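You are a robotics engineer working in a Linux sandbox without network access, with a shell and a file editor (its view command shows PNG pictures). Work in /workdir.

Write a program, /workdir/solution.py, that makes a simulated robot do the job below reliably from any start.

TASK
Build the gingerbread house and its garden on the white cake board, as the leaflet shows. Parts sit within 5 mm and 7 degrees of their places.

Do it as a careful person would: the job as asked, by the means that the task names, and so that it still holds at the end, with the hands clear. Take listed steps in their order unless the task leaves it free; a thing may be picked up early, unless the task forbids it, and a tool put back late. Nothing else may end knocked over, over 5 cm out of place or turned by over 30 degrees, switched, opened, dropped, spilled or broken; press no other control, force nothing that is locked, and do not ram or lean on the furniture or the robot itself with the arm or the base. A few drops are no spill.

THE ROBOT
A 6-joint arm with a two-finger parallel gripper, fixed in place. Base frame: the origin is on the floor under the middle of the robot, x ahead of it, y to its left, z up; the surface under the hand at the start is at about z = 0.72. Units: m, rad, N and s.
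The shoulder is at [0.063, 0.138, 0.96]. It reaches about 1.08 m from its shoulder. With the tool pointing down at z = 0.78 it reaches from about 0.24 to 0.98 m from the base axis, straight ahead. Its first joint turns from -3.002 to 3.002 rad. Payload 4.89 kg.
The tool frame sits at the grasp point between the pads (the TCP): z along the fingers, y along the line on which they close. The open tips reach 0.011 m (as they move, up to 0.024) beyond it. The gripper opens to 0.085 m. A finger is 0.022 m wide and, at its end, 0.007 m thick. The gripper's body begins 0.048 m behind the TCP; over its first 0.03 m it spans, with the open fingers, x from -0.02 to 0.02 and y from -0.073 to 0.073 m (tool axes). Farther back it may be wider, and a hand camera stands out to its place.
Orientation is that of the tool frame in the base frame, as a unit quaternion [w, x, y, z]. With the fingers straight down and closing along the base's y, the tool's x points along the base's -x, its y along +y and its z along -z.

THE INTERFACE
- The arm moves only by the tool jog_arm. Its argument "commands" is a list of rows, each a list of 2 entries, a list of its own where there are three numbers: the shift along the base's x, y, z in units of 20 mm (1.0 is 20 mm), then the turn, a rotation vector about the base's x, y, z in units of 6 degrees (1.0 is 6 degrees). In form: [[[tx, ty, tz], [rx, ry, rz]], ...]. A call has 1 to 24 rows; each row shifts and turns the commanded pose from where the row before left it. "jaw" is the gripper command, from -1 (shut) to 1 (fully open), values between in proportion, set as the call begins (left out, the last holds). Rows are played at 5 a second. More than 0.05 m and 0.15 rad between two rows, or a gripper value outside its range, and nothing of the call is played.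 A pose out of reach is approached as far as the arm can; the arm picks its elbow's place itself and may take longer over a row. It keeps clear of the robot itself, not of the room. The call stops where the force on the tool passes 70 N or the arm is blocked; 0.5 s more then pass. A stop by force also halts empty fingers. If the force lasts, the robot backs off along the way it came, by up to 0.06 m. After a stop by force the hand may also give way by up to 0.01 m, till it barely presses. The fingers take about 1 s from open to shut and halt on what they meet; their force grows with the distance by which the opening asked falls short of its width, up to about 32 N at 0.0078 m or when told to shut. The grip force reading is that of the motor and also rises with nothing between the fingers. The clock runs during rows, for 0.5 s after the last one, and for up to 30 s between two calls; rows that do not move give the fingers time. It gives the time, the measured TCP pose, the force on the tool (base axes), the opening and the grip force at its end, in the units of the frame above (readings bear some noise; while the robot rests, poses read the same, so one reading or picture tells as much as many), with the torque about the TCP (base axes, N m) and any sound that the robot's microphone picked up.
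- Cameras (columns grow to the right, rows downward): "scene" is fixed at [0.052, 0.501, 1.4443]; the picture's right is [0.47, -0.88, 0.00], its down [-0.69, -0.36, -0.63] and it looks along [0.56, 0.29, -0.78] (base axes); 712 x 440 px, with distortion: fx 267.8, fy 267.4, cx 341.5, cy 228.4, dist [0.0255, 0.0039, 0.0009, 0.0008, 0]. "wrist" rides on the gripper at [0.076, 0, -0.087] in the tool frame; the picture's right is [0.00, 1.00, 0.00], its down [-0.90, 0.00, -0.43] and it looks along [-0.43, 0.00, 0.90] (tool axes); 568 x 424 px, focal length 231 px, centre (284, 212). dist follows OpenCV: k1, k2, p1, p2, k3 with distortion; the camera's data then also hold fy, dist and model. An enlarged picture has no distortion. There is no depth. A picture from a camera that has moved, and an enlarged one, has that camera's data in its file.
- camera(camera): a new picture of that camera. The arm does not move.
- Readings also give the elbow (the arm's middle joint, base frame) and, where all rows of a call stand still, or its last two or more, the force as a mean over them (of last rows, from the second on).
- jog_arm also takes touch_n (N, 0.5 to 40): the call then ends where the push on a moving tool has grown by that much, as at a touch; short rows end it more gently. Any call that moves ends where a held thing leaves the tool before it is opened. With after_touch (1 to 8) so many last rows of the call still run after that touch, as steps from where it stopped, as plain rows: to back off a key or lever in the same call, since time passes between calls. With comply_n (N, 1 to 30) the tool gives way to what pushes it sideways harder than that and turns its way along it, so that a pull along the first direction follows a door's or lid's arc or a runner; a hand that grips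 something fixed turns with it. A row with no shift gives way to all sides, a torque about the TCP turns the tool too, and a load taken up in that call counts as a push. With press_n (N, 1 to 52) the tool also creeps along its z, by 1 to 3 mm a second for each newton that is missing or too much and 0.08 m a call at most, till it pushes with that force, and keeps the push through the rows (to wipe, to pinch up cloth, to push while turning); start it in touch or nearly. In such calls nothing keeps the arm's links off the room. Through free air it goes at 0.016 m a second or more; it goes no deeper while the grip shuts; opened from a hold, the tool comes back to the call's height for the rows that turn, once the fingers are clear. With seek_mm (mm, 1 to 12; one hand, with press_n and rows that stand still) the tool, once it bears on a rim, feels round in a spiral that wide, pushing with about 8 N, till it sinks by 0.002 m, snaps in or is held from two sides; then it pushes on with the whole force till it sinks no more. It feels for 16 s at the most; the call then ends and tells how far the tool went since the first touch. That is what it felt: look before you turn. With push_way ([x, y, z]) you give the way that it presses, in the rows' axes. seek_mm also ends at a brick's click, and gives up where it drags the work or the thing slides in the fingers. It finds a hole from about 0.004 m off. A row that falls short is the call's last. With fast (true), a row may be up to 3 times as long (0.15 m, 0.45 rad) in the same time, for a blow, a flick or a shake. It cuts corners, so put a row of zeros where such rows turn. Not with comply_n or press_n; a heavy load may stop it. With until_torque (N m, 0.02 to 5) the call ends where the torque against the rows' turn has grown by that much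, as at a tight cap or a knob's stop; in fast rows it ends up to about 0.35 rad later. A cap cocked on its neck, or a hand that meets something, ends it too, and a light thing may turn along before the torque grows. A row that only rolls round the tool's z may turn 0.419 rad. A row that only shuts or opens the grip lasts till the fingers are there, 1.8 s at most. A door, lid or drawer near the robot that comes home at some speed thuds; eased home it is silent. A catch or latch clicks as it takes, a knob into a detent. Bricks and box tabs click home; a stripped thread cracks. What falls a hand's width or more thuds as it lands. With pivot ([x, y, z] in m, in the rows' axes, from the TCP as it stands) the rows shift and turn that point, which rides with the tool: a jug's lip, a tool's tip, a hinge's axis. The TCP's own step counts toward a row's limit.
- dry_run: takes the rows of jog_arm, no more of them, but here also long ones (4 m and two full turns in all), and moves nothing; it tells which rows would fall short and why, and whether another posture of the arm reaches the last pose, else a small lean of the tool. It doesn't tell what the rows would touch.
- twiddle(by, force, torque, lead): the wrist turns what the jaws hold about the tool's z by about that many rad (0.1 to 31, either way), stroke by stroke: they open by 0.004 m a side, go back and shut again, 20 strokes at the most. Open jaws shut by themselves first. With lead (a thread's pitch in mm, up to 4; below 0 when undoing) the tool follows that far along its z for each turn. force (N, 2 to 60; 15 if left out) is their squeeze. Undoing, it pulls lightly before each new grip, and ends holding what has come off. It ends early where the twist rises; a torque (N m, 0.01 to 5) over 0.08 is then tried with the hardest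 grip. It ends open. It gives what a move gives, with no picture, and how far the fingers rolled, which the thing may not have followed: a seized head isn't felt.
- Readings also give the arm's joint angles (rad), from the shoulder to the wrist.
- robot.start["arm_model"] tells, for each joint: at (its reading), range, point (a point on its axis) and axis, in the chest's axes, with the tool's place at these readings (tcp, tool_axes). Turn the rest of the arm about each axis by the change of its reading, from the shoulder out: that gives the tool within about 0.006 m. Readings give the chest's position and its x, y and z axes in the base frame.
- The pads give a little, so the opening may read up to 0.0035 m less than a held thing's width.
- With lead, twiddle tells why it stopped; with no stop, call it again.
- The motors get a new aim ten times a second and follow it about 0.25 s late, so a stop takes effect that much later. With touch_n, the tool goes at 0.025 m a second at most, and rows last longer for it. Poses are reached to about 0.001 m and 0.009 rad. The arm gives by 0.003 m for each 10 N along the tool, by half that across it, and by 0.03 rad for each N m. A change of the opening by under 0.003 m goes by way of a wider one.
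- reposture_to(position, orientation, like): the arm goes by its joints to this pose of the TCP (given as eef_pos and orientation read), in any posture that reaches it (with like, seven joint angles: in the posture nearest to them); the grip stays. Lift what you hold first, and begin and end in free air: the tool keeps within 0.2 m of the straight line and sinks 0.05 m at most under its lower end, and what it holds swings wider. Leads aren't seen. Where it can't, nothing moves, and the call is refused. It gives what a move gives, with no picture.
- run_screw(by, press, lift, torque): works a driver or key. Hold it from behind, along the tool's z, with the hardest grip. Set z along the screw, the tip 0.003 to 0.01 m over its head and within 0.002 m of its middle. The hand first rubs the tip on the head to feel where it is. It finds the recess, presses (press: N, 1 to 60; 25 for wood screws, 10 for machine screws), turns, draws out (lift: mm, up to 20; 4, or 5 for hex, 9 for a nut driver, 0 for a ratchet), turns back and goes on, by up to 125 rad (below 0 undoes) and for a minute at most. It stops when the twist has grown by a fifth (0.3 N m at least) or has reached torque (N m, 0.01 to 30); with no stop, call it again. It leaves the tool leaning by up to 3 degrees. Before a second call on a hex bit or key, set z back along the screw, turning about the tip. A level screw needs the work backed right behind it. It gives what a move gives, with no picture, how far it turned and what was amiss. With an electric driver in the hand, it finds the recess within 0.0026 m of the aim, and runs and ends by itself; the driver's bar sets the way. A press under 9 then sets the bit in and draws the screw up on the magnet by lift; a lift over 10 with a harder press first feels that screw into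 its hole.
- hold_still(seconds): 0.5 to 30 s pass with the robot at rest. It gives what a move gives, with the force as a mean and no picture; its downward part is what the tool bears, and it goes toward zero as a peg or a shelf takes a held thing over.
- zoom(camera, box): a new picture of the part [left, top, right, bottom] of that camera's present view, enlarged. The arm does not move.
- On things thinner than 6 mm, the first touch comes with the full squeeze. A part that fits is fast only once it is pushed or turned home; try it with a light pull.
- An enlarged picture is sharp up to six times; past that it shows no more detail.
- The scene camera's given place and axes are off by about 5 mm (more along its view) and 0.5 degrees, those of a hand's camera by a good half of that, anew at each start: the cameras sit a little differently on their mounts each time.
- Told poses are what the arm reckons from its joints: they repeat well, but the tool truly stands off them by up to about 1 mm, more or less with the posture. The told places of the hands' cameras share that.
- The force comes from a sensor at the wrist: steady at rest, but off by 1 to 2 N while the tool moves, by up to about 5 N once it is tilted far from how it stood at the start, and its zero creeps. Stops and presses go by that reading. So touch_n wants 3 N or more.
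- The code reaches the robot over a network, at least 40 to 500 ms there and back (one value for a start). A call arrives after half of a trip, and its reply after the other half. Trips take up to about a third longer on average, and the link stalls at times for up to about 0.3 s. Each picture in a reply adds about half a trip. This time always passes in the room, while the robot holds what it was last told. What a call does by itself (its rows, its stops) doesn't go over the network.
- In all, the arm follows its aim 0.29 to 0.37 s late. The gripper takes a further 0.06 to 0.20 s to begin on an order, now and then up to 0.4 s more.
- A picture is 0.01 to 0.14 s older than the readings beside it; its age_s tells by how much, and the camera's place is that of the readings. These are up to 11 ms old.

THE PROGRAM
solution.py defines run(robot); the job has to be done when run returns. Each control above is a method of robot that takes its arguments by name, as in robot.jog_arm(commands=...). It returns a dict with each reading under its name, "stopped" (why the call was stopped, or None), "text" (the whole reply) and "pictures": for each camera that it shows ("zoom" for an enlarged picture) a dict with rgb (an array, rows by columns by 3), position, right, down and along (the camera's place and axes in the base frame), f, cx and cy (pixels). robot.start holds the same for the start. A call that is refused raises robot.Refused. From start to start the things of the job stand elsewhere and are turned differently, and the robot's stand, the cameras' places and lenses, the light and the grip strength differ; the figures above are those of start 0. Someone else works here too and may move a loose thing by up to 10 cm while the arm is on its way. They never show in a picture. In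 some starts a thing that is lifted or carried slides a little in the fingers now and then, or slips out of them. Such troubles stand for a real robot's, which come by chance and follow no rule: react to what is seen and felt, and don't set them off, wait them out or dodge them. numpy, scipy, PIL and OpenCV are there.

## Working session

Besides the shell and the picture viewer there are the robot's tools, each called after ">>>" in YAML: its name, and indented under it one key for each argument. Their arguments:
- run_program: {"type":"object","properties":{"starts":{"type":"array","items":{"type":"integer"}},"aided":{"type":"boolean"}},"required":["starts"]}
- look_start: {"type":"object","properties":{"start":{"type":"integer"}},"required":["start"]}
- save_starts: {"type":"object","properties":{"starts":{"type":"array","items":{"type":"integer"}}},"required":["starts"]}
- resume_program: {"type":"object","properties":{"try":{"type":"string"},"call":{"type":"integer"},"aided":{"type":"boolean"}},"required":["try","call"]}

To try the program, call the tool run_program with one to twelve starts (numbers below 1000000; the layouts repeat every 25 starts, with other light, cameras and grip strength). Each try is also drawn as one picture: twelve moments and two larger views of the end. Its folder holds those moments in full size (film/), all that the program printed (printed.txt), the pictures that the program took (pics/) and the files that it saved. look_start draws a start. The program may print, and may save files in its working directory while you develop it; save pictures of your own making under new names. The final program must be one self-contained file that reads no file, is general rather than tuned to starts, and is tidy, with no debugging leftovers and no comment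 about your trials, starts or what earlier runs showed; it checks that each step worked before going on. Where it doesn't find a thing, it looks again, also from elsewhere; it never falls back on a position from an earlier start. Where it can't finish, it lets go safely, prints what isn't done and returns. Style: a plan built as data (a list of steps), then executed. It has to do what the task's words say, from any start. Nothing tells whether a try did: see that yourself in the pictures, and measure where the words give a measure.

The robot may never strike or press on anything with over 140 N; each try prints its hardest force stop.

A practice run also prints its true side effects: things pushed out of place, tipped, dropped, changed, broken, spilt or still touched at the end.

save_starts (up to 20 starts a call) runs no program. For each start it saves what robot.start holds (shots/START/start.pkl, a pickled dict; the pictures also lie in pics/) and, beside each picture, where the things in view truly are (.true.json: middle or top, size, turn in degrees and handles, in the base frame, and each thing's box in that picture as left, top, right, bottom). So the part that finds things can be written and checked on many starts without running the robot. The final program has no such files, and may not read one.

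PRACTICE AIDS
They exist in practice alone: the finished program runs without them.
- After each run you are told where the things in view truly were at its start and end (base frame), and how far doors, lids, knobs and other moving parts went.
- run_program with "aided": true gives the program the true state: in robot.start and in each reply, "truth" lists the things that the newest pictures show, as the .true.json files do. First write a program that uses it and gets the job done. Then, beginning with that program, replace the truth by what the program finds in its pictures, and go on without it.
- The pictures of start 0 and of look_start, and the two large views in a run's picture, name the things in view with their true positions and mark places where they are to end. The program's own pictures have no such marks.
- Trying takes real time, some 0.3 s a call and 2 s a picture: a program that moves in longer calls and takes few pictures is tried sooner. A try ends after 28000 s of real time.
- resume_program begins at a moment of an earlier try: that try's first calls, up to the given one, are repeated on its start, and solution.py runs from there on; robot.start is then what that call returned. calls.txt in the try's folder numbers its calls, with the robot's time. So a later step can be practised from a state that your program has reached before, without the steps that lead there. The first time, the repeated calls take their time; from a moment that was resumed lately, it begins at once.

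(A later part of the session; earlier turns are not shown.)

View /workdir/pics/ends0.png

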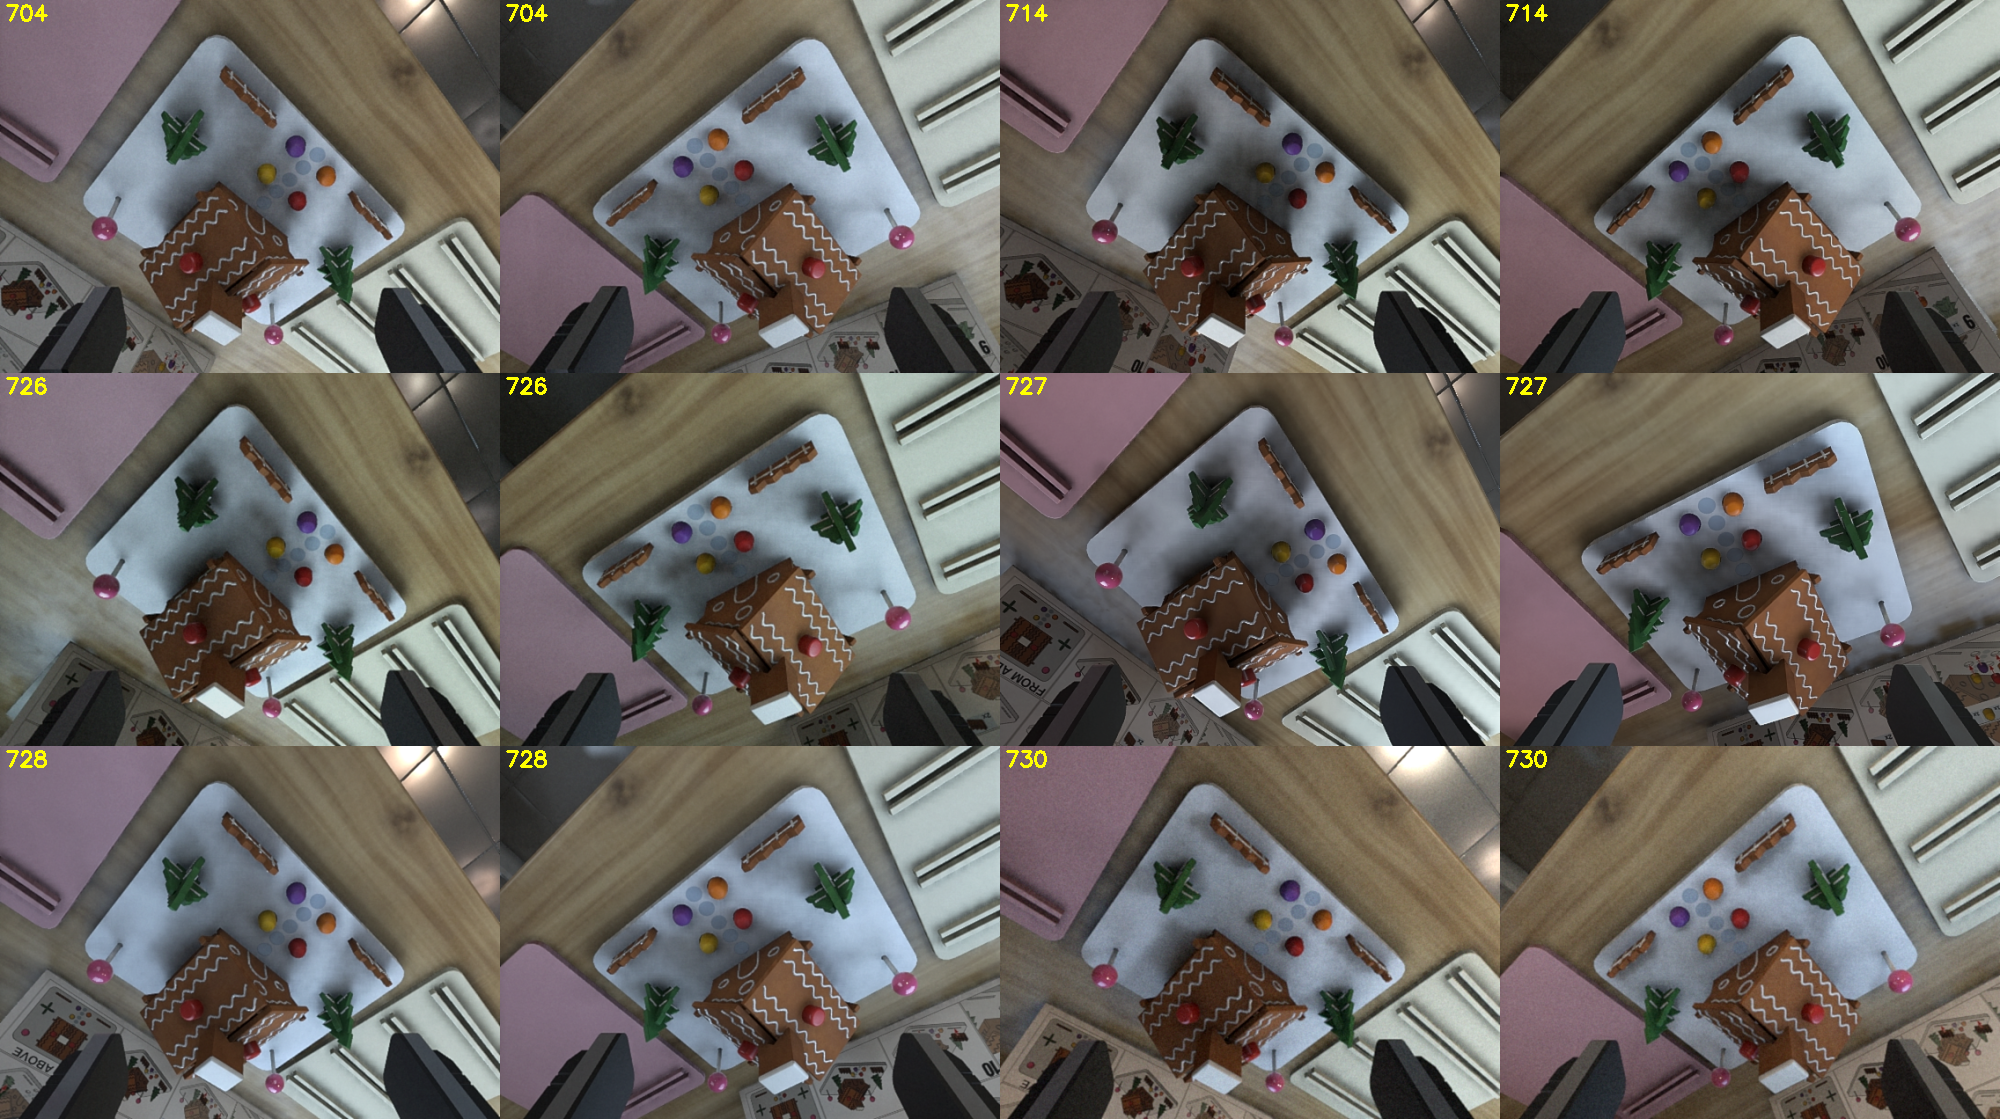

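View /workdir/pics/ends1.png

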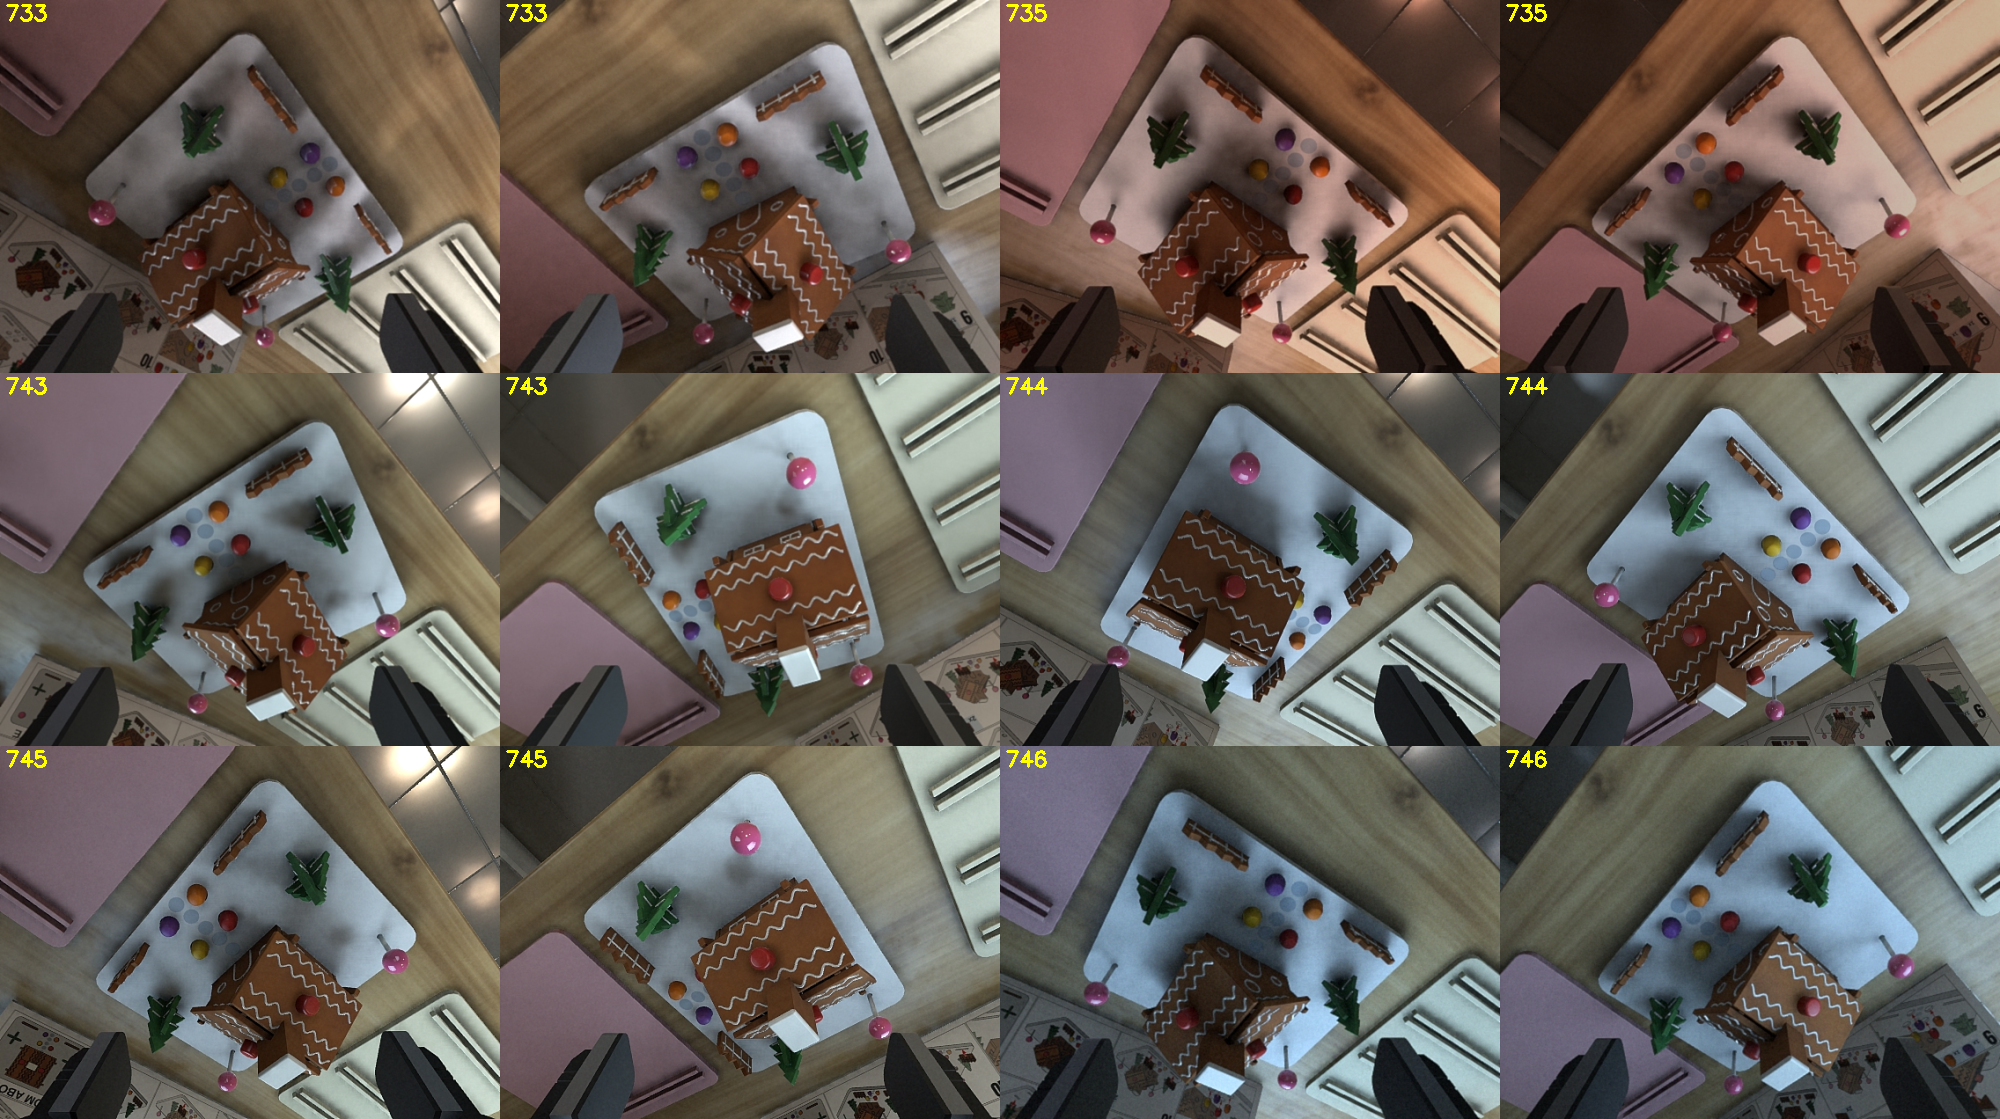

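```bash
cd /workdir && head -30 runs/037_start744/calls.txt; echo ...; for d in runs/037_*; do echo "== $d $(wc -l < $d/calls.txt)"; grep -i -E "thud|left the|leaves|slip|sound|refus|blocked|crack" $d/calls.txt | cut -c1-200 | head -8; done; cat dev/strip.py
```

```text
1 3.5 s jog_arm
2 3.8 s camera
3 6.5 s jog_arm
4 6.8 s camera
5 8.4 s jog_arm
6 8.7 s camera
7 12.5 s jog_arm
8 12.8 s camera
9 21.1 s jog_arm
10 21.4 s zoom
11 24.3 s jog_arm
12 24.7 s zoom
13 27.7 s jog_arm
14 28.1 s zoom
15 31.1 s jog_arm
16 31.4 s zoom
17 34.5 s jog_arm
18 34.8 s zoom
19 45.1 s jog_arm
20 45.4 s zoom
21 48.0 s jog_arm
22 48.4 s zoom
23 52.2 s jog_arm
24 52.5 s zoom
25 55.6 s jog_arm
26 56.1 s zoom
27 58.6 s jog_arm
28 58.9 s zoom
29 61.7 s jog_arm
30 62.0 s zoom
...
== runs/037_start704 581
== runs/037_start714 580
== runs/037_start726 585
== runs/037_start727 778
== runs/037_start728 836
== runs/037_start730 693
== runs/037_start733 594
== runs/037_start735 860
== runs/037_start743 586
== runs/037_start744 958
== runs/037_start745 705
== runs/037_start746 581
"""strip.py RUNDIR first last [width] : the pictures of those calls"""
import cv2,numpy as np,sys,glob,os
d,a,b=sys.argv[1],int(sys.argv[2]),int(sys.argv[3]); W=int(sys.argv[4]) if len(sys.argv)>4 else 330
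d='/workdir/runs/'+d
calls=[(int(l.split()[0]),l.split()[1]) for l in open(d+'/calls.txt') if l.split()[-1] in ('zoom','camera')]
files=sorted((f for f in glob.glob(d+'/pics/*.png') if not os.path.basename(f).startswith('000_')),key=lambda f:int(os.path.basename(f).split('_')[0]))
ims=[]
for (c,t),f in zip(calls,files):
    if a<=c<=b:
        im=cv2.imread(f); im=np.clip(im*np.clip(150/np.percentile(im.mean(2),75),1,2.5),0,255).astype(np.uint8)
        im=cv2.resize(im,(W,W*3//4),interpolation=cv2.INTER_AREA); cv2.putText(im,f'c{c} {t}s',(4,16),0,0.5,(0,255,255),1); ims.append(im)
n=max(1980//W,1)
while len(ims)%n: ims.append(ims[0]*0)
cv2.imwrite('/workdir/pics/m.png',np.vstack([np.hstack(ims[i:i+n]) for i in range(0,len(ims),n)]))
```

```bash
cd /workdir && cat src/j_job.py
```

```text
# ---------------------------------------------------------------- the job

OUT_OF_REACH = "no part for it can be found and reached"
TRIES = np.array([(0, 0), (0, 0), (0.5, 0.45), (-0.5, -0.45), (0, 0)]) * MM


class Builder(Handler):
    """Carries out the steps."""

    def __init__(self, robot):
        super().__init__(robot)
        self.done, self.begun, self.stops = {}, set(), Counter()

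    def goal_of(self, step):
        return (self.done[step.over].pose if step.over else self.scene.board) @ step.place

    def build(self, step):
        """Gets a part into the step's place; returns None, or why it could not."""
        if not all(name in self.done for name in step.needs):
            return "what goes under it is not there"
        troubles = []
        while len(troubles) < 12 and troubles.count(OUT_OF_REACH) < 3:
            try:
                if self.attempt(step):
                    return None
                troubles.append("its part did not come to sit right")
            except (Trouble, self.arm.robot.Refused) as trouble:
                troubles.append(str(trouble))
                with suppress(Trouble, self.arm.robot.Refused):
                    self.recover()
        return troubles[-1]

    def attempt(self, step):
        """Takes a part to the step's place, or to a stop on the way there; returns whether the step is done."""
        if step in self.begun and self.scene.missing(step.shape) and self.found_in_place(step):
            return True
        thing, transfer = self.choose(step)
        final = error_of(step.shape, transfer.goal, self.goal_of(step))[0] < MM
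        self.take(thing, transfer)
        if final:
            self.begun.add(step)
            return self.check(step, self.insert(step, transfer.goal))
        self.stops[step] += 1
        self.park(transfer.goal)
        return False

    def found_in_place(self, step):
        """Whether a part that was lost from sight sits in the step's place after all."""
        self.begun.remove(step)
        self.scene.parts.append(Thing(step.shape, self.goal_of(step)))
        return self.check(step, self.scene.parts[-1])

    def choose(self, step):
        """A loose part for the step, freshly seen, and the way to take it."""
        scene, goal = self.scene, self.goal_of(step)
        if not scene.loose(step.shape) and scene.missing(step.shape):
            self.hunt([], [step.shape])
        for thing in sorted(scene.loose(step.shape), key=lambda part: (
                np.linalg.norm(part.middle - goal[:3, 3]) > 0.1, np.linalg.norm(part.middle - AXIS))):
            found, _ = self.sight(thing, slack_of((4, 4, 1), (0.7, 0.7, 5) if thing.standing else 5), 0.6)
            if found.merit < 0.5:
                self.lose(thing)
                raise Trouble("its part was not where it had been")
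            thing.pose = squared(step.shape, found.pose)
            planner = Planner(scene, thing)
            direct = self.stops[step] >= 2 and planner.best_transfer(thing.pose, goal)
            transfer = direct or planner.next_transfer(thing.pose, goal)
            if transfer:
                return thing, transfer
        raise Trouble(OUT_OF_REACH)

    def squared_to(self, goal):
        """The goal as spun to suit the load, if the hand has room there."""
        goal = nearest_spin(self.load.shape, goal, self.held.pose)
        if Obstacles(self.scene).room(self.tool_for(goal), self.load.pinch.open) < -2 * MM:
            raise Trouble("its part sat askew in the fingers")
        return goal

    def park(self, goal):
        """Sets the load down on the pink board."""
        load = self.load
        lift = Obstacles(self.scene).lift_to_clear(load.shape, goal)
        self.travel(self.tool_for(moved(goal, (lift + HOVER) * UP)), load.room)
        self.sight_load(goal, 0.05, "fresh")
        if not self.feel_in(self.squared_to(goal), lift + 3 * MM, 0.0):
            raise Trouble("its part could not be set down on the way")
        thing = self.release()
        thing.pose = settled(thing.shape, thing.pose)

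    def insert(self, step, planned):
        """Brings the load into the step's place and lets go of it; returns the thing."""
        arm, load, long = self.arm, self.load, step.shape in (GABLE, WALL, FENCE)
        lift = Obstacles(self.scene).lift_to_clear(load.shape, planned)
        aside = self.vantage(moved(planned, (lift + 4 * MM) * UP)) if load.shape.flat else np.zeros(3)
        self.travel(self.tool_for(moved(planned, aside + (lift + HOVER) * UP)), load.room)
        goal = self.sight_goal(step, 0.09, "fresh")
        for count, nudge in enumerate(TRIES if long else TRIES[:1 if load.shape.flat else 2]):
            self.lower(moved(goal, aside + (lift + (4 if step.socket else 12) * MM) * UP), 4 * MM, 4)
            if step.socket or count:
                goal = self.sight_goal(step, 0.05, "bumped" if count else "slight")
            if (self.tuck_in(moved(goal, nudge @ self.ways), lift) if long
                    else self.feel_in(goal, lift + 4 * MM * (not step.socket), step.socket)):
                return self.release()
            arm.go(moved(arm.aim, (lift + 8 * MM - self.height_over(goal)) * UP), 4 * MM)
        raise Trouble("its part would not go into its place")

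    def sight_goal(self, step, radius, doubt):
        """Looks at the load and at its place in one picture, so that the camera's errors cancel; returns the goal."""
        view = self.sight_load(self.goal_of(step), radius, doubt)
        if not self.track_board(view, doubt != "slight"):
            view = self.arm.picture()
            found = self.sight_board(view, self.hidden(view))
            if found is None:
                raise Trouble("the cake board was not where it had been")
            far = np.linalg.norm(step_between(self.scene.board, found.pose) / slack_of(8, 3)) > 1
            self.scene.move_board(found.pose)
            if far:
                raise Trouble("the cake board had been moved")
            view = self.sight_load(self.goal_of(step), radius, "slight")
            self.track_board(view, True)
        if step.over:
            foot = self.done[step.over]
            slack = slack_of((0.8, 0.8, 0.3), (0.2, 0.2, 1))
            found = refit(self.scene, foot, [view], slack, (2, 1, 0.4), self.hidden(view, foot))
            foot.pose = found.pose if found.good(0.5, 12) else foot.pose
        return self.squared_to(self.goal_of(step))

    def track_board(self, view, loosely):
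        """Mends the cake board's pose from a view; returns False if it plainly is not where it was."""
        search = ((slack_of((2, 2, 0.6), (0.1, 0.1, 0.7)), (3, 1.5, 0.6), 3.5 * MM) if loosely
                  else (slack_of((0.8, 0.8, 0.5), (0.1, 0.1, 0.3)), (1.5, 0.6), 0))
        found = self.follow_board(view, self.hidden(view), *search)
        if found.good(0.6, 8):
            self.scene.move_board(found.pose)
        return found.sought < 30 or found.share > 0.6

    def check(self, step, thing):
        """Looks whether a part sits in the step's place, and notes it."""
        thing.pose, thing.state = nearest_spin(step.shape, self.goal_of(step), thing.pose), "placed"
        slack = slack_of((1, 0.8, 1), (0.7, 1.5, 0.7)) if thing.standing else slack_of(2, 3)
        found, view = self.sight(thing, slack, 0.6)
        self.track_board(view, True)
        if sits_right(step.shape, found.pose, self.goal_of(step)) if found.merit > 0.42 else found.fill > 0.85:
            self.done[step.name] = thing
            return True
        thing.state = "loose"
        self.done.pop(step.name, None)
        if found.merit > 0.42:
            thing.pose = found.pose
        else:
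            self.lose(thing)
        return False

    def look_over(self):
        """Looks round the work, from the top down; a part that no longer shows in its place is checked anew."""
        middle = self.scene.board[:3, 3] + 0.03 * UP
        ahead = heading(middle - AXIS)
        views = self.looks(*[(middle, 0.18, 0.36, ahead + aside * DEG, 55 * DEG) for aside in (40, -40)])
        for step in reversed(PLAN):
            covered = any(step.name in other.needs for other in PLAN if other.name in self.done)
            if step.name in self.done and not covered:
                found = refit(self.scene, self.done[step.name], views, slack_of(1.5, 1.5), (3, 1.5))
                if found.sought > 15 and found.fill < 0.6:
                    with suppress(Trouble):
                        self.check(step, self.done[step.name])


def run(robot):
    builder, faults = Builder(robot), {}
    try:
        builder.survey()
    except Trouble as trouble:
        print(f"Nothing is built: {trouble}.")
        return
    for _ in range(2):
        if len(builder.done) < len(PLAN):
            faults = {step: builder.build(step) for step in PLAN if step.name not in builder.done}
            builder.look_over()
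    for step in PLAN:
        if step.name not in builder.done:
            print(f"Not done: {step.name} ({faults.get(step) or 'its part has not stayed in place'}).")
    if len(builder.done) == len(PLAN):
        print("The house and its garden are built.")
```

```bash
cd /workdir/dev && for s in 744 735 728 727; do ls ../runs/037_start$s/pics/*.png | wc -l; python3 strip.py 037_start$s 0 2000 152; cp ../pics/m.png ../pics/m$s.png; done; python3 -c "
import cv2
for s in (744,735,728,727): print(cv2.imread(f'/workdir/pics/m{s}.png').shape)"
```

```text
175
172
158
197
(1596, 1976, 3)
(1596, 1976, 3)
(1368, 1976, 3)
(1710, 1976, 3)
```

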